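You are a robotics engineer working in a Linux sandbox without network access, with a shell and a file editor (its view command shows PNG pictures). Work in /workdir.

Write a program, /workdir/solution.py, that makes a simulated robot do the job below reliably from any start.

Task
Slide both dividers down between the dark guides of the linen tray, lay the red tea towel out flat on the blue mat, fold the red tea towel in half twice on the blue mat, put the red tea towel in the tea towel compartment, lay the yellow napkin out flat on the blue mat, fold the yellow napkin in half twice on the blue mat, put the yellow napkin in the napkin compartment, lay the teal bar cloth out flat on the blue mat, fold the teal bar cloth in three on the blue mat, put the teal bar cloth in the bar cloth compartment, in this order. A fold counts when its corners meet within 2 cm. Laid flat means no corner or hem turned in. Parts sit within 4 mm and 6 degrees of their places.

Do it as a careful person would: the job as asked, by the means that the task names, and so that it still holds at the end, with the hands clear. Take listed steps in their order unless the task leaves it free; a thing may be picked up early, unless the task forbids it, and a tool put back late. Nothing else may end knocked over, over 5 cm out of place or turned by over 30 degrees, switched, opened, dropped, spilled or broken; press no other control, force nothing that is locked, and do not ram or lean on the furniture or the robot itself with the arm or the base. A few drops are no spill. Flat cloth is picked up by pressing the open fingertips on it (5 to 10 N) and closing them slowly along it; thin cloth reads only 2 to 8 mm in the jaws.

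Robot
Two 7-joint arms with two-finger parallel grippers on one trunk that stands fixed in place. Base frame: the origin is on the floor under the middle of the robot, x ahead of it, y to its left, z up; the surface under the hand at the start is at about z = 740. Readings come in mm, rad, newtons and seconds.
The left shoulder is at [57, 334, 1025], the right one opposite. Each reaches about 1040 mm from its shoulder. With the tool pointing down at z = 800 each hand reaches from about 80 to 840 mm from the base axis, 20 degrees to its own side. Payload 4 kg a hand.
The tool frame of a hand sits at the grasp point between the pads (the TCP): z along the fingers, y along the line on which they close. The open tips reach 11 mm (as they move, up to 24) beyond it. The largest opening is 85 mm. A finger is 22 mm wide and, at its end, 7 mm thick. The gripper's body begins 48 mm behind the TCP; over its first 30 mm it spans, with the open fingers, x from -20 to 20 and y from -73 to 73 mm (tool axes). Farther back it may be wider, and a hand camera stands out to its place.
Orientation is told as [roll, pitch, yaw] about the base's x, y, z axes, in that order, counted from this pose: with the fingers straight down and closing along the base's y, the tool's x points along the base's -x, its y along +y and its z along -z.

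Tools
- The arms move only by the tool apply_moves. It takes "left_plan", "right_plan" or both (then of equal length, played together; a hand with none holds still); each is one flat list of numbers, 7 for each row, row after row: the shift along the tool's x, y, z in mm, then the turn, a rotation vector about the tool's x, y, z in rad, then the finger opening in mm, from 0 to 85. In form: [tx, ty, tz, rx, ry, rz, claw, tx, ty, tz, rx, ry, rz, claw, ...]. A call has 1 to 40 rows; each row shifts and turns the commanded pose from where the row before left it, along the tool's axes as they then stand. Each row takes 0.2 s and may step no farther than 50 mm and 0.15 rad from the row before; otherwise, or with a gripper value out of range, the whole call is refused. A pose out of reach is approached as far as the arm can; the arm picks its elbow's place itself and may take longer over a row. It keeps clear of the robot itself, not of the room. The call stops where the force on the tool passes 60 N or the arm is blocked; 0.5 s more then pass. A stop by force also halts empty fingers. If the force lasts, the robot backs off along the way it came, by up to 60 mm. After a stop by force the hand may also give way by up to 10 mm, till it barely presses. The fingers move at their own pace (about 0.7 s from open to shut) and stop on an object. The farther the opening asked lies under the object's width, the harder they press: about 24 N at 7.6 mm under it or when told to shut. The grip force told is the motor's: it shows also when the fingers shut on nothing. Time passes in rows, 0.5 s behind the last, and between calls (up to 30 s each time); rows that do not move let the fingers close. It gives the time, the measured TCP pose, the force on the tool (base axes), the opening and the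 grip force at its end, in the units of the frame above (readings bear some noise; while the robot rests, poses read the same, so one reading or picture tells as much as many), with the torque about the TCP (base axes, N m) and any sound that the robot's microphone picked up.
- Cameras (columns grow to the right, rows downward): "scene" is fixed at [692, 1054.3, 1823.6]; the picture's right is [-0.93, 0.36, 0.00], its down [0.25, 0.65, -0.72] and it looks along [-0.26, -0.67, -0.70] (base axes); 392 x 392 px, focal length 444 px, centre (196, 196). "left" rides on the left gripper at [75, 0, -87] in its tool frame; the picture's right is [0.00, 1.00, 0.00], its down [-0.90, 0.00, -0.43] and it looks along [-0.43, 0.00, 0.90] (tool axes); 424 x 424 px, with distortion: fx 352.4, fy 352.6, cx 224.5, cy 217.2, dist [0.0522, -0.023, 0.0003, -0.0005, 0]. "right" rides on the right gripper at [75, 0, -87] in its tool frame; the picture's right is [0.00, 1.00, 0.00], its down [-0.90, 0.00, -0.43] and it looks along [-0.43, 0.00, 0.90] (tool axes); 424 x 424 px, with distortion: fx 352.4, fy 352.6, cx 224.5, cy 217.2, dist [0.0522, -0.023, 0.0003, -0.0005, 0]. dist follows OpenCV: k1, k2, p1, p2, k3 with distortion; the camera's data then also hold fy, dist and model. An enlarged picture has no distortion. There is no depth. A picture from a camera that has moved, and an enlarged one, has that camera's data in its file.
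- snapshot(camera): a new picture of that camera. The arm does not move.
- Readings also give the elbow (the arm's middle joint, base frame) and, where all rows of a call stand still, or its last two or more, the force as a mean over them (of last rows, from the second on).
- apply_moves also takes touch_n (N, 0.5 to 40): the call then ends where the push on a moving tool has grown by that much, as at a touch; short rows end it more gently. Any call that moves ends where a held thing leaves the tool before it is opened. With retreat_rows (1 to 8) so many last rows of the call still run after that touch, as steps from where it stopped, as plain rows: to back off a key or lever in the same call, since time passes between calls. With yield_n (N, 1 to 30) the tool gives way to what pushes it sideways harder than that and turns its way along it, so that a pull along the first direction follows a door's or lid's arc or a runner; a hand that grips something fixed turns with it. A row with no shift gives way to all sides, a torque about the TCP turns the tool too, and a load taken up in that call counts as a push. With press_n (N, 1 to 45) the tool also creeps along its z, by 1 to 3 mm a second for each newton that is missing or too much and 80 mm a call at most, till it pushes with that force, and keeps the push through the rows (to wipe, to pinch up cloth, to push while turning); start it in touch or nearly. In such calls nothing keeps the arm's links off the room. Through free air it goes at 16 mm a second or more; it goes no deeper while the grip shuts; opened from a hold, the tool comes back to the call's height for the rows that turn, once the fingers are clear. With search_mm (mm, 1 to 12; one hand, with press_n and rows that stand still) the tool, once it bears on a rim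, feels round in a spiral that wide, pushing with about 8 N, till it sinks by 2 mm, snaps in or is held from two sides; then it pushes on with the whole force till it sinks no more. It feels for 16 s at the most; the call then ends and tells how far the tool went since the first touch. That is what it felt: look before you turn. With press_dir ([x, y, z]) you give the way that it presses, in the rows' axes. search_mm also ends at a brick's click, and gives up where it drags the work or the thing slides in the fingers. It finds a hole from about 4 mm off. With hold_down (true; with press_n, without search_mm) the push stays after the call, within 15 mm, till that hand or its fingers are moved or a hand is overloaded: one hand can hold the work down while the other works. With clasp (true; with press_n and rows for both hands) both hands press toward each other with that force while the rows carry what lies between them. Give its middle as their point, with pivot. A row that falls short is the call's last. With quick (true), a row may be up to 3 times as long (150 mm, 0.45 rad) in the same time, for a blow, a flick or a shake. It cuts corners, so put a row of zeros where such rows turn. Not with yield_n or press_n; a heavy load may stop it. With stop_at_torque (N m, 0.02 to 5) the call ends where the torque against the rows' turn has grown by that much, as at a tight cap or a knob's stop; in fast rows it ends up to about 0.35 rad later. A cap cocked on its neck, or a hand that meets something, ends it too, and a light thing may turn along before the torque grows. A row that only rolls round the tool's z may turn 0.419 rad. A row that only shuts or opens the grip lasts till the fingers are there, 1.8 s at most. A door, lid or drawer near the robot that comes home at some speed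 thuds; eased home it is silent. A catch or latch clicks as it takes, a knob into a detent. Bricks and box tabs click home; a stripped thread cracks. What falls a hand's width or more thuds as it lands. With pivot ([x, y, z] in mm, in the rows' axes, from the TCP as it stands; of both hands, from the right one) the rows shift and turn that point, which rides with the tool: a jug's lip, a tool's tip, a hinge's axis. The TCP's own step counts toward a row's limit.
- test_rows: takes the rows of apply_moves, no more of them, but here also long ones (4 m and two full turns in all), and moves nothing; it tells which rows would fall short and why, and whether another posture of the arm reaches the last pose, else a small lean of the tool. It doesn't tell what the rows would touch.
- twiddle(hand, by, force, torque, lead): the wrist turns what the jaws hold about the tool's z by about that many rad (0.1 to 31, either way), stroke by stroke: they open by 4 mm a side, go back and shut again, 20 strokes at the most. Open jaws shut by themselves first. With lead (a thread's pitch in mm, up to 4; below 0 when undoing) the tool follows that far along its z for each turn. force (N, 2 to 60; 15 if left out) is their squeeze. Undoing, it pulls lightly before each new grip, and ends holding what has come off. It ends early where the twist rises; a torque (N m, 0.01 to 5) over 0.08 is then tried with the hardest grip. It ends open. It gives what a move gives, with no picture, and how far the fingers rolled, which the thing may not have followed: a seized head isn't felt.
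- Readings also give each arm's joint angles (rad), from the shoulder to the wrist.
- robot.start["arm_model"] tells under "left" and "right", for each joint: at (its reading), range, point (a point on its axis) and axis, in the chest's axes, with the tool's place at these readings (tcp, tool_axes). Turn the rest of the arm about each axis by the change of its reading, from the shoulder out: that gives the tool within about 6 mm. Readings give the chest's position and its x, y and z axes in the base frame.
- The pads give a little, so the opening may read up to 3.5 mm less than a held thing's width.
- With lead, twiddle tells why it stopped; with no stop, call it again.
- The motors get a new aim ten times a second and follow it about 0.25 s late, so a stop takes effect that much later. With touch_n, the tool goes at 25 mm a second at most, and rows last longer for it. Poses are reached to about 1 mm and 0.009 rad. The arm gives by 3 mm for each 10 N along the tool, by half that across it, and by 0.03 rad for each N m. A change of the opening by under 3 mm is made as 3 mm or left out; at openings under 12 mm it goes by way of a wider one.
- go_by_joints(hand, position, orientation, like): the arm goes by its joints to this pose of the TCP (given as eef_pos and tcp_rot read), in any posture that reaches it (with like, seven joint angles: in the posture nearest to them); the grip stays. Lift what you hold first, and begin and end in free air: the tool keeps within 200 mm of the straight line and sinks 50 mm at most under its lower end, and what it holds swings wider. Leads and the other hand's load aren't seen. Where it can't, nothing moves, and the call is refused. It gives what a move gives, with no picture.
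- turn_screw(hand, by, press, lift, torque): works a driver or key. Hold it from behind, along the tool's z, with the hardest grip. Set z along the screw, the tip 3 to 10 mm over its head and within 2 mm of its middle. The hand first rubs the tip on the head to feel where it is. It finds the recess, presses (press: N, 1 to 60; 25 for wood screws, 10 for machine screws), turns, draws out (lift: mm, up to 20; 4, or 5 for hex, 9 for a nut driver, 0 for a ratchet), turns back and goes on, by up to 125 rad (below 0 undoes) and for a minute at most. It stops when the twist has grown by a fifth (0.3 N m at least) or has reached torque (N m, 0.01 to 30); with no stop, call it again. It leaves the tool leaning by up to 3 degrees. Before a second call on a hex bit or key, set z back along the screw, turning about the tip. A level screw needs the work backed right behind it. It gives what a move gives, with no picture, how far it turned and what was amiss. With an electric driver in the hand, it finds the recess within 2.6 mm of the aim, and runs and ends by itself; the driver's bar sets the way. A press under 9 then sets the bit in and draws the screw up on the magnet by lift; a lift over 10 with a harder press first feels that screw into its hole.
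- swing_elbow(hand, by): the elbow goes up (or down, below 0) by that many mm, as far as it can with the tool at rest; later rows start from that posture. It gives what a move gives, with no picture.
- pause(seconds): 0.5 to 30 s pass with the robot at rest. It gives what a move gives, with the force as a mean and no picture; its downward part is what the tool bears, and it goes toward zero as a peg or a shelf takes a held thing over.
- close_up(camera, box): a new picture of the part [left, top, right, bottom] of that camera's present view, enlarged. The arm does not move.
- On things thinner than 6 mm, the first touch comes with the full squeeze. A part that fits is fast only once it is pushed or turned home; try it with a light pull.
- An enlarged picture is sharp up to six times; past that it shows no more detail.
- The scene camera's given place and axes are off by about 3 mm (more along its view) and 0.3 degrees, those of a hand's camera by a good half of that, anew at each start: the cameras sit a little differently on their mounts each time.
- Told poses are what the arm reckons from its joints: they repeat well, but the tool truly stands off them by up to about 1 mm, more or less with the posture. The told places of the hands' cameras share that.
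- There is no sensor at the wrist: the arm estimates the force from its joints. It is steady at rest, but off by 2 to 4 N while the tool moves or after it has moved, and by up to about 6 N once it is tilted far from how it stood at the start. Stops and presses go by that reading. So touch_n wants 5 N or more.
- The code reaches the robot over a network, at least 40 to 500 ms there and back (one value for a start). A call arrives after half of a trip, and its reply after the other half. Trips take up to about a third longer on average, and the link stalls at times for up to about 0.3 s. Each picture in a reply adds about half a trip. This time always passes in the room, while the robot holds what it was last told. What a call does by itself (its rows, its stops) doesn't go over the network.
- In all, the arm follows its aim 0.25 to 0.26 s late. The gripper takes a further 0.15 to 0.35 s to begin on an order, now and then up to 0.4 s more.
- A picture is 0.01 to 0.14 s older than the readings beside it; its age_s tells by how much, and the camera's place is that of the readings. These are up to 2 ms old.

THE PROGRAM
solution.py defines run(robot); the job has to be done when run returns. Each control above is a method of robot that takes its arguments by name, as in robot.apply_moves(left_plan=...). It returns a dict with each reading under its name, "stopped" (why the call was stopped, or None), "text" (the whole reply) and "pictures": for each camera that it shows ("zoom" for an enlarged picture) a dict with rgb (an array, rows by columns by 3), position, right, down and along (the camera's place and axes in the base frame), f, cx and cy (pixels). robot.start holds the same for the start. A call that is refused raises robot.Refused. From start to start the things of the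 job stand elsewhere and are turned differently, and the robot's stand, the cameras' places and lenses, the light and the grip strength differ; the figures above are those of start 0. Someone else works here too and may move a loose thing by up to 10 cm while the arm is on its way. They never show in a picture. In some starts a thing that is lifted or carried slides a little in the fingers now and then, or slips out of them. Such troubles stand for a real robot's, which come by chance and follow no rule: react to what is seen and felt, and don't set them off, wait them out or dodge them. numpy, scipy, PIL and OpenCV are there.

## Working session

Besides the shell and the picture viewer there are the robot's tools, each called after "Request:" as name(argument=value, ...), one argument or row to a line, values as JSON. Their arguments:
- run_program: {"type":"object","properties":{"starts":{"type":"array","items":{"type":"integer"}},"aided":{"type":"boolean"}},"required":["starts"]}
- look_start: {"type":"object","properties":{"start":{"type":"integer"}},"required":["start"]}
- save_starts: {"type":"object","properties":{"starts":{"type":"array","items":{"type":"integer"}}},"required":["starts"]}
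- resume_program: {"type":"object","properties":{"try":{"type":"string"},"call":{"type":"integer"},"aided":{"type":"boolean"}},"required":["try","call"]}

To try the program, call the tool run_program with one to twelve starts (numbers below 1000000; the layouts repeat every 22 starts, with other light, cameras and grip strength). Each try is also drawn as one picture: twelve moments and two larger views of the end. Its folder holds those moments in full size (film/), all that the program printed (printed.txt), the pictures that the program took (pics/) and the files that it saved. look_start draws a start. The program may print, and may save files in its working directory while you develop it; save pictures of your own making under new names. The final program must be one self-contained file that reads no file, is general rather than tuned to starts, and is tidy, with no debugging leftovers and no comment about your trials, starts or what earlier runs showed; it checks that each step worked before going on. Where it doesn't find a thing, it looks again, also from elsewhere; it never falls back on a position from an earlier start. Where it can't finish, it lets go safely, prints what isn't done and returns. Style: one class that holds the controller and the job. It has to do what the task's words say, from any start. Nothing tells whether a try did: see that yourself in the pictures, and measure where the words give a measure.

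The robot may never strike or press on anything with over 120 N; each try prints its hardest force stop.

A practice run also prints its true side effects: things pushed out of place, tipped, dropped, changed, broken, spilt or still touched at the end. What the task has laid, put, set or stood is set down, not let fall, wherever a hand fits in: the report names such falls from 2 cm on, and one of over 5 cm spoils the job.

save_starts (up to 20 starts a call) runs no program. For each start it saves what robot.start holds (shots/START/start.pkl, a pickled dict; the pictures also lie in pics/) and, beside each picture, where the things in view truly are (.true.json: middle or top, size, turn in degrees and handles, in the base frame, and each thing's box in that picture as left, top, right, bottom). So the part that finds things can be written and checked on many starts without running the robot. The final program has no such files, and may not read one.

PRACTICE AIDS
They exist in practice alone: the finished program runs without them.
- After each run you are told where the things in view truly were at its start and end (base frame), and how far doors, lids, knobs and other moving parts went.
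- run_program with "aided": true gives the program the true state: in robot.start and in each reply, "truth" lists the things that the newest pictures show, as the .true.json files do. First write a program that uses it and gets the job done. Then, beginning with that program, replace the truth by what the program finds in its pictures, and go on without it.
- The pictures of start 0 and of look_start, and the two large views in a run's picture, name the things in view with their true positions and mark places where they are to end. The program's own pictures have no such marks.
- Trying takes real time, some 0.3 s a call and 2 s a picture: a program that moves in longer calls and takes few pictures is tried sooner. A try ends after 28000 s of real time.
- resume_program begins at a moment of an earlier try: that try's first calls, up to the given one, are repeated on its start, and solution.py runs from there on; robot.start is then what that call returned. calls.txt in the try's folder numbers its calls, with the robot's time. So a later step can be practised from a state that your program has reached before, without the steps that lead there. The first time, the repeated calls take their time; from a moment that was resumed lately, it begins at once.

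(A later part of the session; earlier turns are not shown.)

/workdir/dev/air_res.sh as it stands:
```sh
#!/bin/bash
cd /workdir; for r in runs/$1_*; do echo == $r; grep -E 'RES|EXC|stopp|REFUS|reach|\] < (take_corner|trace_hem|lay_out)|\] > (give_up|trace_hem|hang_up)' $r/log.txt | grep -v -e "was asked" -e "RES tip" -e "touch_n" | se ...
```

Request:
run_program(
  starts=[72,73,74,75,76,77,78,79,80,81,82,83],
  aided=true,
)

```text
start 72: the program ran to its end; ended at 468 s after 207 calls; force stops 0; side effects: none; picture: runs/056_start72/film.png
truly, at the start (base frame, mm): bamboo divider middle [695.0, 100.0, 766.0], turned -95.0 degrees; bamboo divider middle [745.0, 96.0, 766.0], turned -95.0 degrees; red tea towel middle [673.0, 631.0, 757.0], its own corners [[758.0, 675.0, 741.0], [795.0, 627.0, 741.0], [730.0, 548.0, 741.0], [534.0, 645.0, 741.0]], 26% lying open; tea towel compartment top [676.0, -210.0, 748.0], turned -90.0 degrees; yellow napkin middle [354.0, 641.0, 756.0], its own corners [[326.0, 733.0, 741.0], [307.0, 609.0, 742.0], [456.0, 544.0, 741.0], [391.0, 754.0, 743.0]], 37% lying open; napkin compartment top [495.0, -210.0, 748.0], turned -90.0 degrees; teal bar cloth middle [753.0, 364.0, 764.0], its own corners [[821.0, 358.0, 744.0], [734.0, 313.0, 745.0], [816.0, 349.0, 772.0], [729.0, 476.0, 743.0]], 26% lying open; bar cloth compartment top [344.0, -210.0, 748.0], turned -90.0 degrees; bamboo linen tray middle [525.0, -210.0, 764.0], turned -90.0 degrees
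truly, at the end (base frame, mm): bamboo divider middle [695.0, 100.0, 766.0], turned -95.0 degrees; bamboo divider middle [745.0, 96.0, 766.0], turned -95.0 degrees; red tea towel middle [517.0, 211.0, 745.0], its own corners [[591.0, 444.0, 757.0], [353.0, 311.0, 743.0], [541.0, -37.0, 743.0], [408.0, 115.0, 743.0]], 60% lying open; blue mat top [440.0, 210.0, 742.0], turned -90.0 degrees; tea towel compartment top [676.0, -210.0, 748.0], turned -90.0 degrees; yellow napkin middle [354.0, 641.0, 756.0], its own corners [[326.0, 733.0, 741.0], [307.0, 609.0, 742.0], [456.0, 544.0, 741.0], [391.0, 754.0, 743.0]], 37% lying open; napkin compartment top [495.0, -210.0, 748.0], turned -90.0 degrees; teal bar cloth middle [753.0, 364.0, 764.0], its own corners [[821.0, 358.0, 744.0], [734.0, 313.0, 745.0], [816.0, 349.0, 772.0], [729.0, 476.0, 743.0]], 26% lying open; bar cloth compartment top [344.0, -210.0, 748.0], turned -90.0 degrees; divider rest middle [720.0, 98.0, 750.0], turned -95.0 degrees

start 73: the program ran to its end; ended at 346 s after 166 calls; force stops 0; side effects: none; picture: runs/056_start73/film.png
truly, at the start (base frame, mm): bamboo divider middle [719.0, -91.0, 766.0], turned -89.0 degrees; bamboo divider middle [769.0, -90.0, 766.0], turned -89.0 degrees; red tea towel middle [657.0, 391.0, 756.0], its own corners [[744.0, 446.0, 741.0], [776.0, 400.0, 747.0], [711.0, 297.0, 741.0], [520.0, 413.0, 741.0]], 26% lying open; blue mat top [490.0, -40.0, 742.0], turned -90.0 degrees; tea towel compartment top [726.0, -460.0, 748.0], turned -90.0 degrees; yellow napkin middle [386.0, 358.0, 754.0], its own corners [[361.0, 448.0, 741.0], [349.0, 322.0, 742.0], [443.0, 237.0, 741.0], [426.0, 473.0, 741.0]], 37% lying open; napkin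 compartment top [545.0, -460.0, 748.0], turned -90.0 degrees; teal bar cloth middle [807.0, 102.0, 762.0], its own corners [[868.0, 118.0, 743.0], [797.0, 28.0, 744.0], [870.0, 92.0, 747.0], [754.0, 225.0, 744.0]], 26% lying open; bar cloth compartment top [394.0, -460.0, 748.0], turned -90.0 degrees; bamboo linen tray middle [575.0, -460.0, 764.0], turned -90.0 degrees; divider rest middle [744.0, -91.0, 750.0], turned -89.0 degrees
truly, at the end (base frame, mm): bamboo divider middle [722.0, -92.0, 766.0], turned -87.0 degrees; bamboo divider middle [772.0, -90.0, 766.0], turned -87.0 degrees; red tea towel middle [657.0, 391.0, 756.0], its own corners [[744.0, 446.0, 741.0], [776.0, 400.0, 747.0], [711.0, 297.0, 741.0], [520.0, 413.0, 741.0]], 26% lying open; blue mat top [490.0, -40.0, 742.0], turned -90.0 degrees; tea towel compartment top [726.0, -460.0, 748.0], turned -90.0 degrees; yellow napkin middle [492.0, 29.0, 744.0], its own corners [[638.0, -89.0, 743.0], [368.0, -112.0, 743.0], [346.0, 157.0, 743.0], [621.0, 169.0, 743.0]], 96% lying open; napkin compartment top [545.0, -460.0, 748.0], turned -90.0 degrees; teal bar cloth middle [807.0, 102.0, 762.0], its own corners [[868.0, 118.0, 743.0], [797.0, 28.0, 744.0], [870.0, 92.0, 747.0], [754.0, 225.0, 744.0]], 26% lying open; bar cloth compartment top [394.0, -460.0, 748.0], turned -90.0 degrees; divider rest middle [748.0, -91.0, 750.0], turned -87.0 degrees

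start 74: the program ran to its end; ended at 295 s after 147 calls; force stops 0; side effects: none; picture: runs/056_start74/film.png
truly, at the start (base frame, mm): bamboo divider middle [677.0, -122.0, 766.0], turned -85.0 degrees; bamboo divider middle [727.0, -117.0, 766.0], turned -85.0 degrees; red tea towel middle [688.0, 349.0, 758.0], its own corners [[763.0, 408.0, 741.0], [805.0, 365.0, 745.0], [734.0, 302.0, 754.0], [554.0, 365.0, 741.0]], 25% lying open; blue mat top [440.0, -40.0, 742.0], turned -90.0 degrees; tea towel compartment top [676.0, -460.0, 748.0], turned -90.0 degrees; yellow napkin middle [404.0, 351.0, 757.0], its own corners [[381.0, 439.0, 741.0], [351.0, 309.0, 742.0], [431.0, 243.0, 742.0], [447.0, 455.0, 742.0]], 33% lying open; napkin compartment top [495.0, -460.0, 748.0], turned -90.0 degrees; teal bar cloth middle [732.0, 127.0, 763.0], its own corners [[790.0, 148.0, 743.0], [723.0, 70.0, 743.0], [797.0, 123.0, 754.0], [692.0, 239.0, 746.0]], 26% lying open; bar cloth compartment top [344.0, -460.0, 748.0], turned -90.0 degrees; divider rest middle [702.0, -120.0, 750.0], turned -85.0 degrees; bamboo linen tray middle [525.0, -460.0, 764.0], turned -90.0 degrees
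truly, at the end (base frame, mm): bamboo divider middle [677.0, -122.0, 766.0], turned -85.0 degrees; bamboo divider middle [727.0, -117.0, 766.0], turned -85.0 degrees; red tea towel middle [688.0, 349.0, 758.0], its own corners [[763.0, 408.0, 741.0], [805.0, 365.0, 745.0], [734.0, 302.0, 754.0], [554.0, 365.0, 741.0]], 25% lying open; blue mat top [440.0, -40.0, 742.0], turned -90.0 degrees; tea towel compartment top [676.0, -460.0, 748.0], turned -90.0 degrees; yellow napkin middle [404.0, 351.0, 757.0], its own corners [[381.0, 439.0, 741.0], [351.0, 309.0, 742.0], [431.0, 243.0, 742.0], [447.0, 455.0, 742.0]], 33% lying open; napkin compartment top [495.0, -460.0, 748.0], turned -90.0 degrees; teal bar cloth middle [345.0, -456.0, 769.0], its own corners [[346.0, -556.0, 751.0], [385.0, -388.0, 752.0], [307.0, -353.0, 751.0], [290.0, -489.0, 774.0]], 29% lying open; bar cloth compartment top [344.0, -460.0, 748.0], turned -90.0 degrees; bamboo linen tray middle [525.0, -460.0, 764.0], turned -90.0 degrees

start 75: the program ran to its end; ended at 320 s after 131 calls; force stops 0; side effects: none; picture: runs/056_start75/film.png
truly, at the start (base frame, mm): bamboo divider middle [666.0, -57.0, 766.0], turned -90.0 degrees; bamboo divider middle [716.0, -57.0, 766.0], turned -90.0 degrees; red tea towel middle [699.0, 417.0, 757.0], its own corners [[768.0, 482.0, 741.0], [818.0, 433.0, 756.0], [770.0, 337.0, 741.0], [578.0, 388.0, 747.0]], 23% lying open; blue mat top [440.0, 10.0, 742.0], turned -90.0 degrees; tea towel compartment top [676.0, -410.0, 748.0], turned -90.0 degrees; yellow napkin middle [418.0, 394.0, 755.0], its own corners [[353.0, 459.0, 741.0], [391.0, 345.0, 742.0], [505.0, 291.0, 741.0], [457.0, 522.0, 741.0]], 38% lying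 open; napkin compartment top [495.0, -410.0, 748.0], turned -90.0 degrees; teal bar cloth middle [738.0, 157.0, 761.0], its own corners [[797.0, 169.0, 753.0], [738.0, 80.0, 747.0], [804.0, 144.0, 747.0], [667.0, 253.0, 744.0]], 26% lying open; bar cloth compartment top [344.0, -410.0, 748.0], turned -90.0 degrees; bamboo linen tray middle [525.0, -410.0, 764.0], turned -90.0 degrees; divider rest middle [691.0, -57.0, 750.0], turned -90.0 degrees
truly, at the end (base frame, mm): bamboo divider middle [666.0, -57.0, 766.0], turned -90.0 degrees; bamboo divider middle [716.0, -57.0, 766.0], turned -90.0 degrees; red tea towel middle [434.0, 68.0, 758.0], its own corners [[408.0, 59.0, 774.0], [413.0, 31.0, 766.0], [469.0, -10.0, 743.0], [371.0, 73.0, 743.0]], 18% lying open; blue mat top [440.0, 10.0, 742.0], turned -90.0 degrees; tea towel compartment top [676.0, -410.0, 748.0], turned -90.0 degrees; yellow napkin middle [418.0, 394.0, 755.0], its own corners [[353.0, 459.0, 741.0], [391.0, 345.0, 742.0], [505.0, 291.0, 741.0], [457.0, 522.0, 741.0]], 38% lying open; napkin compartment top [495.0, -410.0, 748.0], turned -90.0 degrees; teal bar cloth middle [738.0, 157.0, 761.0], its own corners [[797.0, 169.0, 753.0], [738.0, 80.0, 747.0], [804.0, 144.0, 747.0], [667.0, 253.0, 744.0]], 26% lying open; bar cloth compartment top [344.0, -410.0, 748.0], turned -90.0 degrees; divider rest middle [691.0, -57.0, 750.0], turned -90.0 degrees

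start 76: the program ran to its end; ended at 310 s after 142 calls; force stops 0; side effects: none; picture: runs/056_start76/film.png
truly, at the start (base frame, mm): bamboo divider middle [738.0, -247.0, 766.0], turned -92.0 degrees; bamboo divider middle [788.0, -248.0, 766.0], turned -92.0 degrees; red tea towel middle [638.0, 249.0, 757.0], its own corners [[732.0, 296.0, 741.0], [762.0, 239.0, 745.0], [671.0, 126.0, 741.0], [484.0, 271.0, 745.0]], 26% lying open; blue mat top [490.0, -140.0, 742.0], turned -90.0 degrees; tea towel compartment top [726.0, -560.0, 748.0], turned -90.0 degrees; yellow napkin middle [391.0, 241.0, 755.0], its own corners [[360.0, 334.0, 741.0], [354.0, 203.0, 741.0], [439.0, 118.0, 741.0], [437.0, 353.0, 741.0]], 36% lying open; napkin compartment top [545.0, -560.0, 748.0], turned -90.0 degrees; teal bar cloth middle [782.0, 27.0, 763.0], its own corners [[840.0, 48.0, 743.0], [773.0, -30.0, 743.0], [847.0, 23.0, 754.0], [742.0, 139.0, 746.0]], 26% lying open; bar cloth compartment top [394.0, -560.0, 748.0], turned -90.0 degrees; bamboo linen tray middle [575.0, -560.0, 764.0], turned -90.0 degrees; divider rest middle [763.0, -247.0, 750.0], turned -92.0 degrees
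truly, at the end (base frame, mm): bamboo divider middle [738.0, -247.0, 766.0], turned -92.0 degrees; bamboo divider middle [788.0, -248.0, 766.0], turned -92.0 degrees; red tea towel middle [638.0, 249.0, 757.0], its own corners [[732.0, 296.0, 741.0], [762.0, 239.0, 745.0], [671.0, 126.0, 741.0], [484.0, 270.0, 744.0]], 26% lying open; blue mat top [490.0, -140.0, 742.0], turned -90.0 degrees; tea towel compartment top [726.0, -560.0, 748.0], turned -90.0 degrees; yellow napkin middle [499.0, -157.0, 760.0], its own corners [[434.0, -181.0, 744.0], [496.0, -113.0, 748.0], [507.0, -194.0, 759.0], [456.0, -180.0, 763.0]], 24% lying open; napkin compartment top [545.0, -560.0, 748.0], turned -90.0 degrees; teal bar cloth middle [782.0, 27.0, 763.0], its own corners [[840.0, 48.0, 743.0], [773.0, -30.0, 743.0], [847.0, 23.0, 754.0], [742.0, 139.0, 746.0]], 26% lying open; bar cloth compartment top [394.0, -560.0, 748.0], turned -90.0 degrees; divider rest middle [763.0, -247.0, 750.0], turned -92.0 degrees

start 77: the program ran to its end; ended at 406 s after 168 calls; force stops 0; side effects: none; picture: runs/056_start77/film.png
truly, at the start (base frame, mm): bamboo divider middle [675.0, -34.0, 766.0], turned -95.0 degrees; bamboo divider middle [725.0, -39.0, 766.0], turned -95.0 degrees; red tea towel middle [659.0, 399.0, 756.0], its own corners [[733.0, 463.0, 741.0], [771.0, 413.0, 741.0], [734.0, 328.0, 744.0], [523.0, 409.0, 741.0]], 25% lying open; blue mat top [440.0, 10.0, 742.0], turned -90.0 degrees; tea towel compartment top [676.0, -410.0, 748.0], turned -90.0 degrees; yellow napkin middle [340.0, 385.0, 756.0], its own corners [[298.0, 452.0, 741.0], [294.0, 324.0, 743.0], [390.0, 268.0, 744.0], [398.0, 448.0, 741.0]], 34% lying open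; napkin compartment top [495.0, -410.0, 748.0], turned -90.0 degrees; teal bar cloth middle [730.0, 153.0, 767.0], its own corners [[789.0, 167.0, 744.0], [705.0, 96.0, 744.0], [777.0, 131.0, 778.0], [678.0, 249.0, 743.0]], 25% lying open; bar cloth compartment top [344.0, -410.0, 748.0], turned -90.0 degrees; divider rest middle [700.0, -37.0, 750.0], turned -95.0 degrees; bamboo linen tray middle [525.0, -410.0, 764.0], turned -90.0 degrees
truly, at the end (base frame, mm): bamboo divider middle [675.0, -34.0, 766.0], turned -95.0 degrees; bamboo divider middle [725.0, -39.0, 766.0], turned -95.0 degrees; red tea towel middle [659.0, 399.0, 756.0], its own corners [[733.0, 463.0, 741.0], [771.0, 413.0, 741.0], [734.0, 328.0, 744.0], [523.0, 409.0, 741.0]], 25% lying open; blue mat top [440.0, 10.0, 742.0], turned -90.0 degrees; tea towel compartment top [676.0, -410.0, 748.0], turned -90.0 degrees; yellow napkin middle [340.0, 385.0, 756.0], its own corners [[298.0, 452.0, 741.0], [294.0, 324.0, 743.0], [390.0, 268.0, 744.0], [398.0, 448.0, 741.0]], 34% lying open; napkin compartment top [495.0, -410.0, 748.0], turned -90.0 degrees; teal bar cloth middle [495.0, 47.0, 745.0], its own corners [[359.0, 160.0, 745.0], [386.0, -88.0, 745.0], [632.0, -59.0, 744.0], [606.0, 179.0, 745.0]], 100% lying open; bar cloth compartment top [344.0, -410.0, 748.0], turned -90.0 degrees; divider rest middle [700.0, -37.0, 750.0], turned -95.0 degrees

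start 78: the program ran to its end; ended at 442 s after 159 calls; force stops 0; side effects: none; picture: runs/056_start78/film.png
truly, at the start (base frame, mm): bamboo divider middle [672.0, -78.0, 766.0], turned -89.0 degrees; bamboo divider middle [722.0, -78.0, 766.0], turned -89.0 degrees; red tea towel middle [633.0, 453.0, 757.0], its own corners [[699.0, 509.0, 741.0], [743.0, 468.0, 751.0], [677.0, 360.0, 749.0], [502.0, 474.0, 741.0]], 23% lying open; blue mat top [440.0, 10.0, 742.0], turned -90.0 degrees; tea towel compartment top [676.0, -410.0, 748.0], turned -90.0 degrees; yellow napkin middle [364.0, 358.0, 756.0], its own corners [[343.0, 455.0, 741.0], [329.0, 322.0, 741.0], [381.0, 238.0, 756.0], [427.0, 463.0, 741.0]], 34% lying open; napkin compartment top [495.0, -410.0, 748.0], turned -90.0 degrees; teal bar cloth middle [695.0, 178.0, 762.0], its own corners [[758.0, 195.0, 744.0], [694.0, 96.0, 746.0], [751.0, 161.0, 762.0], [639.0, 281.0, 744.0]], 27% lying open; bar cloth compartment top [344.0, -410.0, 748.0], turned -90.0 degrees; divider rest middle [697.0, -78.0, 750.0], turned -89.0 degrees; bamboo linen tray middle [525.0, -410.0, 764.0], turned -90.0 degrees
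truly, at the end (base frame, mm): bamboo divider middle [672.0, -78.0, 766.0], turned -89.0 degrees; bamboo divider middle [722.0, -78.0, 766.0], turned -89.0 degrees; red tea towel middle [464.0, 10.0, 744.0], its own corners [[304.0, 201.0, 744.0], [579.0, 230.0, 743.0], [614.0, -174.0, 756.0], [352.0, -208.0, 743.0]], 97% lying open; blue mat top [440.0, 10.0, 742.0], turned -90.0 degrees; tea towel compartment top [676.0, -410.0, 748.0], turned -90.0 degrees; yellow napkin middle [364.0, 358.0, 756.0], its own corners [[343.0, 455.0, 741.0], [329.0, 322.0, 741.0], [381.0, 238.0, 756.0], [427.0, 463.0, 741.0]], 34% lying open; napkin compartment top [495.0, -410.0, 748.0], turned -90.0 degrees; teal bar cloth middle [695.0, 178.0, 762.0], its own corners [[758.0, 195.0, 744.0], [694.0, 96.0, 746.0], [751.0, 161.0, 762.0], [639.0, 281.0, 744.0]], 27% lying open; bar cloth compartment top [344.0, -410.0, 748.0], turned -90.0 degrees; divider rest middle [697.0, -78.0, 750.0], turned -89.0 degrees

start 79: the program ran to its end; ended at 362 s after 202 calls; force stops 0; side effects: none; picture: runs/056_start79/film.png
truly, at the start (base frame, mm): bamboo divider middle [725.0, -168.0, 766.0], turned -80.0 degrees; bamboo divider middle [774.0, -160.0, 766.0], turned -80.0 degrees; red tea towel middle [662.0, 315.0, 758.0], its own corners [[751.0, 336.0, 741.0], [758.0, 265.0, 741.0], [698.0, 208.0, 741.0], [553.0, 363.0, 750.0]], 23% lying open; blue mat top [440.0, -90.0, 742.0], turned -90.0 degrees; tea towel compartment top [676.0, -510.0, 748.0], turned -90.0 degrees; yellow napkin middle [368.0, 321.0, 756.0], its own corners [[320.0, 402.0, 741.0], [333.0, 264.0, 742.0], [401.0, 288.0, 784.0], [410.0, 398.0, 741.0]], 32% lying open; napkin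 compartment top [495.0, -510.0, 748.0], turned -90.0 degrees; teal bar cloth middle [751.0, 57.0, 762.0], its own corners [[815.0, 68.0, 744.0], [734.0, -24.0, 747.0], [804.0, 39.0, 770.0], [702.0, 164.0, 743.0]], 26% lying open; bar cloth compartment top [344.0, -510.0, 748.0], turned -90.0 degrees
truly, at the end (base frame, mm): bamboo divider middle [725.0, -168.0, 766.0], turned -80.0 degrees; bamboo divider middle [774.0, -160.0, 766.0], turned -80.0 degrees; red tea towel middle [662.0, 315.0, 758.0], its own corners [[751.0, 336.0, 741.0], [758.0, 265.0, 741.0], [698.0, 208.0, 741.0], [553.0, 363.0, 750.0]], 23% lying open; blue mat top [440.0, -90.0, 742.0], turned -90.0 degrees; tea towel compartment top [676.0, -510.0, 748.0], turned -90.0 degrees; yellow napkin middle [440.0, -184.0, 759.0], its own corners [[412.0, -162.0, 743.0], [472.0, -185.0, 758.0], [471.0, -140.0, 744.0], [430.0, -171.0, 757.0]], 22% lying open; napkin compartment top [495.0, -510.0, 748.0], turned -90.0 degrees; teal bar cloth middle [751.0, 57.0, 762.0], its own corners [[815.0, 68.0, 744.0], [734.0, -24.0, 747.0], [804.0, 39.0, 770.0], [702.0, 164.0, 743.0]], 26% lying open; bar cloth compartment top [344.0, -510.0, 748.0], turned -90.0 degrees

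start 80: the program ran to its end; ended at 288 s after 144 calls; force stops 0; side effects: none; picture: runs/056_start80/film.png
truly, at the start (base frame, mm): bamboo divider middle [681.0, -198.0, 766.0], turned -93.0 degrees; bamboo divider middle [731.0, -201.0, 766.0], turned -93.0 degrees; red tea towel middle [643.0, 360.0, 756.0], its own corners [[734.0, 389.0, 741.0], [762.0, 333.0, 741.0], [678.0, 256.0, 742.0], [550.0, 441.0, 747.0]], 23% lying open; tea towel compartment top [676.0, -510.0, 748.0], turned -90.0 degrees; yellow napkin middle [377.0, 307.0, 758.0], its own corners [[349.0, 382.0, 741.0], [338.0, 268.0, 742.0], [379.0, 202.0, 744.0], [432.0, 407.0, 741.0]], 30% lying open; napkin compartment top [495.0, -510.0, 748.0], turned -90.0 degrees; teal bar cloth middle [701.0, 60.0, 761.0], its own corners [[765.0, 57.0, 744.0], [689.0, 7.0, 742.0], [766.0, 49.0, 769.0], [669.0, 173.0, 743.0]], 27% lying open; bar cloth compartment top [344.0, -510.0, 748.0], turned -90.0 degrees; bamboo linen tray middle [525.0, -510.0, 764.0], turned -90.0 degrees; divider rest middle [706.0, -199.0, 750.0], turned -93.0 degrees
truly, at the end (base frame, mm): bamboo divider middle [681.0, -198.0, 766.0], turned -93.0 degrees; bamboo divider middle [731.0, -201.0, 766.0], turned -93.0 degrees; red tea towel middle [643.0, 360.0, 756.0], its own corners [[734.0, 389.0, 741.0], [762.0, 333.0, 741.0], [678.0, 256.0, 742.0], [550.0, 441.0, 747.0]], 23% lying open; blue mat top [440.0, -90.0, 742.0], turned -90.0 degrees; tea towel compartment top [676.0, -510.0, 748.0], turned -90.0 degrees; yellow napkin middle [377.0, 307.0, 758.0], its own corners [[349.0, 382.0, 741.0], [338.0, 268.0, 742.0], [379.0, 202.0, 744.0], [432.0, 407.0, 741.0]], 30% lying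 open; napkin compartment top [495.0, -510.0, 748.0], turned -90.0 degrees; teal bar cloth middle [500.0, -51.0, 745.0], its own corners [[450.0, -211.0, 747.0], [338.0, 9.0, 757.0], [562.0, 107.0, 748.0], [658.0, -111.0, 750.0]], 98% lying open; bar cloth compartment top [344.0, -510.0, 748.0], turned -90.0 degrees; divider rest middle [706.0, -199.0, 750.0], turned -93.0 degrees

start 81: the program ran to its end; ended at 385 s after 221 calls; force stops 0; side effects: none; picture: runs/056_start81/film.png
truly, at the start (base frame, mm): bamboo divider middle [698.0, -191.0, 766.0], turned -88.0 degrees; bamboo divider middle [747.0, -189.0, 766.0], turned -88.0 degrees; red tea towel middle [637.0, 341.0, 761.0], its own corners [[712.0, 396.0, 741.0], [750.0, 344.0, 747.0], [682.0, 291.0, 741.0], [546.0, 403.0, 741.0]], 23% lying open; blue mat top [440.0, -90.0, 742.0], turned -90.0 degrees; tea towel compartment top [676.0, -510.0, 748.0], turned -90.0 degrees; yellow napkin middle [354.0, 324.0, 756.0], its own corners [[332.0, 409.0, 741.0], [308.0, 276.0, 742.0], [391.0, 210.0, 754.0], [386.0, 435.0, 741.0]], 33% lying open; napkin compartment top [495.0, -510.0, 748.0], turned -90.0 degrees; teal bar cloth middle [756.0, 67.0, 762.0], its own corners [[819.0, 45.0, 750.0], [727.0, -13.0, 744.0], [799.0, 44.0, 774.0], [734.0, 185.0, 743.0]], 25% lying open; bar cloth compartment top [344.0, -510.0, 748.0], turned -90.0 degrees; bamboo linen tray middle [525.0, -510.0, 764.0], turned -90.0 degrees; divider rest middle [722.0, -190.0, 750.0], turned -88.0 degrees
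truly, at the end (base frame, mm): bamboo divider middle [698.0, -191.0, 766.0], turned -88.0 degrees; bamboo divider middle [747.0, -189.0, 766.0], turned -88.0 degrees; red tea towel middle [441.0, -120.0, 763.0], its own corners [[485.0, -158.0, 743.0], [432.0, -170.0, 745.0], [376.0, -95.0, 743.0], [447.0, -28.0, 753.0]], 24% lying open; blue mat top [440.0, -90.0, 742.0], turned -90.0 degrees; tea towel compartment top [676.0, -510.0, 748.0], turned -90.0 degrees; yellow napkin middle [354.0, 324.0, 756.0], its own corners [[332.0, 409.0, 741.0], [308.0, 276.0, 742.0], [391.0, 210.0, 754.0], [386.0, 435.0, 741.0]], 33% lying open; napkin compartment top [495.0, -510.0, 748.0], turned -90.0 degrees; teal bar cloth middle [756.0, 67.0, 762.0], its own corners [[819.0, 45.0, 750.0], [727.0, -13.0, 744.0], [799.0, 44.0, 774.0], [734.0, 185.0, 743.0]], 25% lying open; bar cloth compartment top [344.0, -510.0, 748.0], turned -90.0 degrees

start 82: the program ran to its end; ended at 462 s after 229 calls; force stops 0; side effects: none; picture: runs/056_start82/film.png
truly, at the start (base frame, mm): bamboo divider middle [720.0, -79.0, 766.0], turned -80.0 degrees; bamboo divider middle [769.0, -70.0, 766.0], turned -80.0 degrees; red tea towel middle [630.0, 439.0, 759.0], its own corners [[723.0, 472.0, 741.0], [761.0, 417.0, 748.0], [679.0, 350.0, 741.0], [535.0, 507.0, 741.0]], 24% lying open; blue mat top [440.0, 10.0, 742.0], turned -90.0 degrees; tea towel compartment top [676.0, -410.0, 748.0], turned -90.0 degrees; yellow napkin middle [354.0, 381.0, 757.0], its own corners [[361.0, 461.0, 741.0], [305.0, 335.0, 741.0], [363.0, 280.0, 774.0], [408.0, 455.0, 741.0]], 27% lying open; napkin compartment top [495.0, -410.0, 748.0], turned -90.0 degrees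; teal bar cloth middle [737.0, 158.0, 763.0], its own corners [[810.0, 166.0, 743.0], [731.0, 94.0, 745.0], [802.0, 139.0, 779.0], [681.0, 274.0, 743.0]], 27% lying open; bar cloth compartment top [344.0, -410.0, 748.0], turned -90.0 degrees; bamboo linen tray middle [525.0, -410.0, 764.0], turned -90.0 degrees
truly, at the end (base frame, mm): bamboo divider middle [720.0, -79.0, 766.0], turned -80.0 degrees; bamboo divider middle [769.0, -70.0, 766.0], turned -80.0 degrees; red tea towel middle [630.0, 439.0, 759.0], its own corners [[723.0, 472.0, 741.0], [761.0, 417.0, 748.0], [679.0, 350.0, 741.0], [535.0, 507.0, 741.0]], 24% lying open; blue mat top [440.0, 10.0, 742.0], turned -90.0 degrees; tea towel compartment top [676.0, -410.0, 748.0], turned -90.0 degrees; yellow napkin middle [465.0, -278.0, 764.0], its own corners [[442.0, -412.0, 749.0], [407.0, -169.0, 743.0], [397.0, -162.0, 743.0], [430.0, -397.0, 750.0]], 28% lying open; napkin compartment top [495.0, -410.0, 748.0], turned -90.0 degrees; teal bar cloth middle [737.0, 158.0, 763.0], its own corners [[810.0, 166.0, 743.0], [731.0, 94.0, 745.0], [802.0, 139.0, 779.0], [681.0, 274.0, 743.0]], 27% lying open; bar cloth compartment top [344.0, -410.0, 748.0], turned -90.0 degrees; bamboo linen tray middle [525.0, -410.0, 764.0], turned -90.0 degrees

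start 83: the program ran to its end; ended at 372 s after 168 calls; force stops 0; side effects: none; picture: runs/056_start83/film.png
truly, at the start (base frame, mm): bamboo divider middle [712.0, -191.0, 766.0], turned -100.0 degrees; bamboo divider middle [762.0, -200.0, 766.0], turned -100.0 degrees; red tea towel middle [695.0, 307.0, 759.0], its own corners [[778.0, 350.0, 741.0], [807.0, 301.0, 741.0], [755.0, 240.0, 741.0], [577.0, 350.0, 741.0]], 22% lying open; blue mat top [440.0, -90.0, 742.0], turned -90.0 degrees; tea towel compartment top [676.0, -510.0, 748.0], turned -90.0 degrees; yellow napkin middle [428.0, 329.0, 755.0], its own corners [[378.0, 406.0, 741.0], [394.0, 280.0, 742.0], [505.0, 212.0, 742.0], [450.0, 450.0, 742.0]], 37% lying open; napkin compartment top [495.0, -510.0, 748.0], turned -90.0 degrees; teal bar cloth middle [732.0, 77.0, 763.0], its own corners [[790.0, 98.0, 743.0], [723.0, 20.0, 743.0], [797.0, 73.0, 754.0], [692.0, 189.0, 746.0]], 26% lying open; bar cloth compartment top [344.0, -510.0, 748.0], turned -90.0 degrees; bamboo linen tray middle [525.0, -510.0, 764.0], turned -90.0 degrees; divider rest middle [737.0, -196.0, 750.0], turned -100.0 degrees
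truly, at the end (base frame, mm): bamboo divider middle [712.0, -191.0, 766.0], turned -100.0 degrees; bamboo divider middle [762.0, -200.0, 766.0], turned -100.0 degrees; red tea towel middle [695.0, 307.0, 759.0], its own corners [[778.0, 350.0, 741.0], [807.0, 301.0, 741.0], [755.0, 240.0, 741.0], [577.0, 350.0, 741.0]], 22% lying open; blue mat top [440.0, -90.0, 742.0], turned -90.0 degrees; tea towel compartment top [676.0, -510.0, 748.0], turned -90.0 degrees; yellow napkin middle [428.0, 329.0, 755.0], its own corners [[378.0, 406.0, 741.0], [394.0, 280.0, 742.0], [505.0, 212.0, 742.0], [450.0, 450.0, 742.0]], 37% lying open; napkin compartment top [495.0, -510.0, 748.0], turned -90.0 degrees; teal bar cloth middle [501.0, -51.0, 745.0], its own corners [[572.0, 106.0, 745.0], [341.0, 18.0, 745.0], [437.0, -210.0, 745.0], [662.0, -116.0, 743.0]], 100% lying open; bar cloth compartment top [344.0, -510.0, 748.0], turned -90.0 degrees
```

```bash
cd /workdir && dev/air_res.sh 056 190
```

```text
== runs/056_start72
22 > hang_up
69 ok False 69
69 > give_up_hold
79 laid False
79 > hang_up
138 choice {yaw: 3.71, spot: [ -18.27  -63.74 -114.62], roll: 0.14, slant: 0.08, cost: 1.82, risk: 0.10}
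143 at tip r w38.0 c1 [12, -3, -29]
144 < take_corner 0.08
147 > trace_hem left red 0.63
152 enter r w1.6 c1 [13, -1, -28]
1.6@7 0.0@20 157 enter r w1.6 c1 [13, -1, -27]
1.6@6 2.1@20 2.1@34 2.1@48 2.1@62 1.6@76 2.1@91 2.1@104 0.0@118 169 enter r w1.6 c1 [14, -1, -28]
2.1@95 170 < trace_hem 273.00
173 > trace_hem right red 0.55
178 enter l w1.6 c0 [4, 2, -45]
2.3@-7 2.3@-21 2.3@-35 2.3@-48 2.3@-62 2.3@-76 2.3@-90 2.1@-104 0.0@-118 190 enter l w1.6 c0 [3, 2, -45]
2.1@-96 191 < trace_hem 412.00
196 taut 392.40 l w1.6 c0 [3, 1, -44] r w2.1 c2 [68, -9, 6]
200 taut 393.62 l w1.6 c0 [2, 2, -45] r w2.1 c2 [60, -27, 4]
202 down l w1.6 c0 [1, 1, -46] r w2.1 c2 [62, 7, 17]
204 < lay_out True
204 ok True 204
207 laid False
== runs/056_start73
22 > hang_up
61 choice {yaw: 1.62, spot: [ -47.33   -1.53 -188.7 ], roll: -0.42, slant: 0.53, cost: 1.06, risk: 0.00}
66 at tip r w38.5 c2 [21, 1, -16]
67 < take_corner 0.53
70 > trace_hem left yellow 1.08
75 enter r w1.8 c2 [18, -1, -15]
1.8@6 1.8@20 1.8@34 1.8@48 1.8@62 0.0@75 84 enter r w1.8 c2 [18, 0, -15]
1.8@53 85 < trace_hem 275.00
89 taut 210.14 l w1.8 c1 [9, 0, -24] r w1.8 c2 [17, -1, -16]
93 taut 212.22 l w1.8 c1 [9, 0, -23] r w1.8 c2 [17, 0, -15]
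95 down l w1.8 c1 [9, -1, -24] r w1.8 c2 [17, -1, -15]
97 < lay_out True
97 ok True 97
100 laid False
100 > hang_up
127 choice {yaw: 4.67, spot: [  43.3    -1.17 -227.1 ], roll: 0.28, slant: 0.65, cost: 0.98, risk: 0.00}
132 at tip r w37.4 c0 [20, 1, -15]
133 < take_corner 0.65
136 > trace_hem left yellow 1.20
141 enter r w1.8 c0 [18, 0, -14]
1.8@6 1.8@20 1.8@34 1.8@48 1.8@62 0.0@76 150 enter r w1.8 c0 [18, 0, -14]
1.8@53 151 < trace_hem 275.00
155 taut 208.68 l w1.8 c3 [11, 0, -24] r w1.8 c0 [16, 0, -15]
159 taut 207.54 l w1.8 c3 [11, 0, -24] r w1.8 c0 [16, 0, -15]
161 down l w1.8 c3 [11, 0, -24] r w1.8 c0 [17, -1, -15]
163 < lay_out True
163 ok True 163
166 laid False
== runs/056_start74
22 > hang_up
73 choice {yaw: 0.89, spot: [   4.86  -13.83 -215.15], roll: -0.28, slant: 0.27, cost: 0.63, risk: 0.00}
78 at tip r w38.0 c0 [18, 7, -19]
79 < take_corner 0.27
82 > trace_hem left teal 0.82
87 enter r w2.8 c0 [14, -1, -17]
3.2@6 2.8@20 3.2@34 4.5@47 2.5@61 0.0@76 96 enter r w2.8 c0 [14, -1, -17]
2.8@53 97 < trace_hem 247.00
101 taut 196.09 l w2.8 c1 [19, 0, -10] r w2.8 c0 [14, 0, -17]
105 taut 191.20 l w2.8 c1 [19, 0, -11] r w2.8 c0 [14, 0, -17]
107 down l w2.8 c1 [18, 0, -11] r w2.8 c0 [15, -1, -18]
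109 < lay_out True
109 ok True 109
112 laid True (1.0, 751.0, [[582, -61, 745], [544, 172, 745], [299, 140, 745], [341, -106, 745]])
117     . apply 1  l[327 131 798] w4.5 F[ 2.1 -1.8  0.5] j[ 0.   0.7 -0.9  2.2  0.9  0.7 -0.1] r[364 -88 797] w0.8 F[-0.4  0.   0.2] j[ 0.1  0.8 -0.9  2.   0.9  0.8  0.2] stopped in row 1 (r
123 flap1 [[579, -69, 745], [554, 169, 745], [421, 160, 772], [335, -66, 745]] top 772.0 quad [[416, 158], [325, -90], [575, -78], [556, 167]]
134 flap2 [[384, -84, 757], [467, 142, 762], [402, 161, 765], [328, -71, 745]] top 771.0 quad [[391, 156], [315, -69], [450, -88], [457, 156]]
139 pinch a True [12.5]
141 hang
== runs/056_start75
22 > hang_up
65 choice {yaw: 4.05, spot: [ -28.49    0.67 -322.69], roll: -0.28, slant: 0.37, cost: 1.09, risk: 0.00}
70 at tip r w37.6 c1 [21, 0, -13]
71 < take_corner 0.37
74 > trace_hem left red 0.92
79 enter r w1.6 c1 [21, 0, -13]
1.6@6 0.0@20 84 enter r w1.6 c1 [21, 0, -13]
2.0@7 2.0@20 1.6@34 2.0@48 2.0@62 0.0@75 93 enter r w1.6 c1 [21, 0, -13]
2.0@54 94 < trace_hem 273.00
97 > trace_hem right red 0.55
102 enter l w2.0 c0 [19, -12, -11]
2.0@-7 2.0@-20 2.0@-34 2.0@-48 0.0@-62 110 enter l w2.0 c0 [0, -13, 5]
111     . apply 32  r[ 439  -24 1086] w12.0 F[ 3.2  1.2 -1.1] j[-0.7  0.7 -1.   2.  -1.2  0.9 -0.8] stopped in row 10 (right hand): the held thing left the tool; the commanded pose is now th
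12.0@0 114 enter l w2.0 c0 [-2, -13, 4]
0.0@-26 115 > trace_hem right red 0.25
120 enter l w2.0 c0 [0, -13, 6]
121     . apply 25  r[ 438  -24 1090] w8.8 F[-0.5  4.3 -1. ] j[-0.6  0.7 -0.9  2.  -1.2  0.9 -0.8] stopped in row 10 (right hand): the held thing left the tool; the commanded pose is now the
8.8@1 121 ok False 121
121 > give_up_hold
131 laid False
== runs/056_start76
22 > hang_up
41 choice {yaw: 2.39, spot: [  -3.29   41.24 -219.4 ], roll: 0.28, slant: 0.93, cost: 1.18, risk: 0.00}
46 at tip r w38.0 c0 [18, 0, -4]
47 < take_corner 0.93
50 > trace_hem left yellow 1.48
55 enter r w1.5 c0 [17, 0, -2]
1.5@6 1.5@20 0.0@34 61 enter r w1.5 c0 [17, 0, -2]
1.5@11 62 < trace_hem 275.00
66 taut 222.07 l w1.5 c3 [2, 1, -18] r w1.5 c0 [18, 1, -1]
70 taut 220.36 l w1.5 c3 [10, 0, -12] r w1.5 c0 [17, 0, -1]
72 down l w1.5 c3 [9, 0, -12] r w1.5 c0 [18, 0, -1]
74 < lay_out True
74 ok True 74
77 laid False
77 > hang_up
132 ok False 132
132 > give_up_hold
142 laid False
== runs/056_start77
22 > hang_up
41 choice {yaw: 2.39, spot: [  -3.57  -46.93 -194.17], roll: 0.14, slant: 0.48, cost: 1.01, risk: 0.05}
46 at tip r w38.0 c1 [20, -4, -21]
47 < take_corner 0.48
50 > trace_hem left teal 1.03
55 enter r w2.9 c1 [20, 0, -21]
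3.9@6 3.9@20 3.9@34 2.9@48 2.9@62 0.0@76 64 enter r w2.9 c1 [20, 0, -21]
2.3@52 65 < trace_hem 247.00
69 taut 191.98 l w2.3 c0 [10, 0, -17] r w2.9 c1 [21, 0, -20]
74 taut 194.17 l w2.3 c0 [10, -1, -17] r w2.9 c1 [21, 0, -20]
76 down l w2.3 c0 [10, -1, -17] r w2.9 c1 [22, -1, -21]
78 < lay_out True
78 ok True 78
81 laid False (1.0, 752.0, [[557, 163, 745], [590, -69, 748], [348, -111, 748], [310, 134, 745]])
81 > hang_up
124 choice {yaw: 1.22, spot: [ -46.22  -54.24 -212.71], roll: -0.42, slant: 0.62, cost: 1.48, risk: 0.00}
129 at tip r w38.5 c2 [19, 2, -15]
130 < take_corner 0.62
133 > trace_hem left teal 1.17
138 enter r w2.9 c2 [15, 0, -15]
3.9@6 2.9@19 2.9@33 3.9@48 3.6@61 0.0@76 147 enter r w2.9 c2 [15, 0, -15]
0.0@52 151 enter r w2.9 c2 [14, 0, -15]
4.4@40 152 < trace_hem 247.00
156 taut 169.22 l w4.4 c3 [22, 1, -15] r w2.9 c2 [15, 0, -15]
161 taut 173.53 l w4.4 c3 [23, 1, -15] r w2.9 c2 [14, 0, -15]
163 down l w4.4 c3 [22, 1, -14] r w2.9 c2 [14, 1, -17]
165 < lay_out True
165 ok True 165
168 laid False (1.0, 750.0, [[359, 160, 745], [386, -88, 745], [632, -59, 744], [606, 179, 745]])
== runs/056_start78
22 > hang_up
37 choice {yaw: 1.82, spot: [ -19.65   -1.73 -349.98], roll: -0.14, slant: 0.48, cost: 0.71, risk: 0.00}
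42 at tip r w38.0 c1 [23, 3, -48]
43 < take_corner 0.48
46 > trace_hem left red 1.03
51 enter r w2.0 c1 [13, -2, -51]
52     . apply 17  l[ 440   27 1102] w8.0 F[0.5 0.6 1.7] j[-0.2  0.5 -0.3  2.  -1.4  1.3 -0.7] stopped in row 9 (left hand): the held thing left the tool; the commanded pose is now the measu
8.0@3 52 > trace_hem left red 0.73
57 enter r w1.6 c1 [12, -2, -51]
0.0@6 58 ok False 58
58 > give_up_hold
68 laid False
68 > hang_up
91 choice {yaw: 3.11, spot: [ -41.    -29.2  -247.35], roll: -0.42, slant: 0.53, cost: 1.18, risk: 0.00}
96 at tip r w37.6 c0 [22, 0, -15]
97 < take_corner 0.53
100 > trace_hem left red 1.08
105 enter r w1.6 c0 [23, 0, -15]
1.6@6 0.0@20 110 enter r w1.6 c0 [22, 0, -15]
1.6@6 2.0@20 2.0@33 2.0@48 2.0@61 0.0@76 119 enter r w1.6 c0 [22, 0, -15]
2.0@54 120 < trace_hem 273.00
123 > trace_hem right red 0.55
128 enter l w2.0 c1 [17, 0, -25]
2.0@-5 1.6@-19 1.6@-34 1.6@-48 1.6@-62 1.6@-75 1.6@-89 2.0@-104 0.0@-117 140 enter l w2.0 c1 [17, 0, -20]
1.6@-95 141 < trace_hem 412.00
147 taut 371.20 l w2.0 c1 [18, 0, -11] r w1.6 c2 [9, 1, -44]
152 taut 388.97 l w2.0 c1 [16, 0, -14] r w1.6 c2 [7, 2, -44]
154 down l w2.0 c1 [16, 0, -14] r w1.6 c2 [9, 1, -44]
156 < lay_out True
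156 ok True 156
159 laid False
== runs/056_start79
22 > hang_up
77 ok False 77
77 > give_up_hold
87 laid False
87 > hang_up
138 ok False 138
138 > give_up_hold
148 laid False
148 > hang_up
171 choice {yaw: 2.39, spot: [  51.33    6.62 -161.39], roll: 0.28, slant: 0.84, cost: 1.27, risk: 0.00}
176 at tip r w38.1 c2 [19, 4, -11]
177 < take_corner 0.84
180 > trace_hem left yellow 1.39
185 enter r w1.6 c2 [13, 0, -12]
0.0@5 186 > trace_hem left yellow 1.09
191 enter r w1.6 c2 [13, 0, -12]
0.0@8 192 ok False 192
192 > give_up_hold
202 laid False
== runs/056_start80
24 > hang_up
75 ok False 75
75 > give_up_hold
85 laid False
85 > hang_up
104 choice {yaw: 2.86, spot: [  53.13   18.81 -146.95], roll: 0.28, slant: 0.75, cost: 1.20, risk: 0.05}
109 at tip r w37.7 c3 [24, 0, -12]
110 < take_corner 0.75
113 > trace_hem left teal 1.30
118 enter r w2.9 c3 [24, -1, -14]
3.1@7 3.1@20 3.6@34 3.1@48 3.6@62 1.9@76 0.0@91 128 enter r w2.9 c3 [24, -1, -14]
3.6@67 129 < trace_hem 247.00
133 taut 193.81 l w3.6 c2 [12, 1, -12] r w2.9 c3 [24, -1, -15]
137 taut 193.25 l w3.6 c2 [10, 0, -9] r w2.9 c3 [24, 0, -14]
139 down l w3.6 c2 [12, 1, -7] r w2.9 c3 [24, -1, -15]
141 < lay_out True
141 ok True 141
144 laid False
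== runs/056_start81
22 > hang_up
81 ok False 81
81 > give_up_hold
91 laid False
91 > hang_up
146 ok False 146
146 > give_up_hold
156 laid False
156 > hang_up
211 ok False 211
211 > give_up_hold
221 laid False
== runs/056_start82
27 > hang_up
74 choice {yaw: -0.29, spot: [  70.16   -5.14 -150.23], roll: 0.42, slant: 0.62, cost: 1.66, risk: 0.10}
79 at tip r w38.2 c2 [42, 37, -6]
80 < take_corner 0.62
83 > trace_hem left yellow 1.17
89 enter r w2.2 c2 [36, 29, -5]
1.4@7 1.4@20 1.4@34 1.4@49 0.0@62 97 enter r w2.2 c2 [37, 28, -5]
1.4@40 98 < trace_hem 275.00
103 taut 232.51 l w1.4 c3 [-4, 31, 18] r w2.2 c2 [35, 28, -12]
108 taut 244.86 l w1.1 c3 [-25, 42, 4] r w1.4 c2 [33, 28, -18]
110 down l w1.1 c3 [-22, 40, -3] r w1.4 c2 [28, 28, -22]
112 < lay_out True
112 ok True 112
115 laid False
115 > hang_up
142 choice {yaw: 2.70, spot: [  61.46   36.28 -240.13], roll: -0.28, slant: 0.75, cost: 1.30, risk: 0.00}
147 at tip r w38.2 c2 [23, 3, -6]
148 < take_corner 0.75
151 > trace_hem left yellow 1.30
156 enter r w1.4 c2 [21, 0, -4]
1.4@5 1.4@20 1.4@34 1.4@48 1.4@62 0.0@75 165 enter r w1.4 c2 [21, 0, -4]
1.4@53 166 < trace_hem 275.00
170 taut 218.07 l w1.4 c3 [20, 0, -19] r w1.4 c2 [21, 0, -5]
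174 taut 216.85 l w1.4 c3 [20, -1, -18] r w1.4 c2 [20, 0, -5]
176 down l w1.4 c3 [20, 0, -18] r w1.4 c2 [21, 1, -6]
178 < lay_out True
178 ok True 178
181 laid True
193 1 [[299, 199, 744], [301, -73, 746], [303, -73, 743], [299, 197, 743]] top 754.0 open 0.49 [2. 2. 2. 2.]
211 2 [[310, -91, 743], [321, -73, 744], [320, -71, 743], [296, -75, 744]] top 761.0 open 0.28 25.0
229 put [[442, -412, 749], [407, -169, 743], [397, -162, 743], [430, -397, 750]] 254.0 254.0
== runs/056_start83
24 > hang_up
75 ok False 75
75 > give_up_hold
85 laid False
85 > hang_up
128 choice {yaw: 0.83, spot: [  -1.33  -35.15 -179.59], roll: 0.14, slant: 0.78, cost: 1.22, risk: 0.00}
133 at tip r w37.6 c3 [22, -1, -13]
134 < take_corner 0.78
137 > trace_hem left teal 1.33
143 enter r w2.7 c3 [25, 1, -14]
4.6@6 4.6@20 4.6@34 4.2@48 3.4@62 0.0@75 152 enter r w2.7 c3 [25, 1, -14]
3.4@53 153 < trace_hem 247.00
157 taut 192.16 l w4.2 c0 [0, 0, -21] r w2.7 c3 [24, 1, -14]
161 taut 191.21 l w3.4 c0 [-1, 0, -22] r w2.7 c3 [24, 1, -16]
163 down l w3.4 c0 [-2, 0, -22] r w2.7 c3 [24, 1, -15]
165 < lay_out True
165 ok True 165
168 laid False (1.0, 749.0, [[572, 106, 745], [341, 18, 745], [437, -210, 745], [662, -116, 743]])
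```

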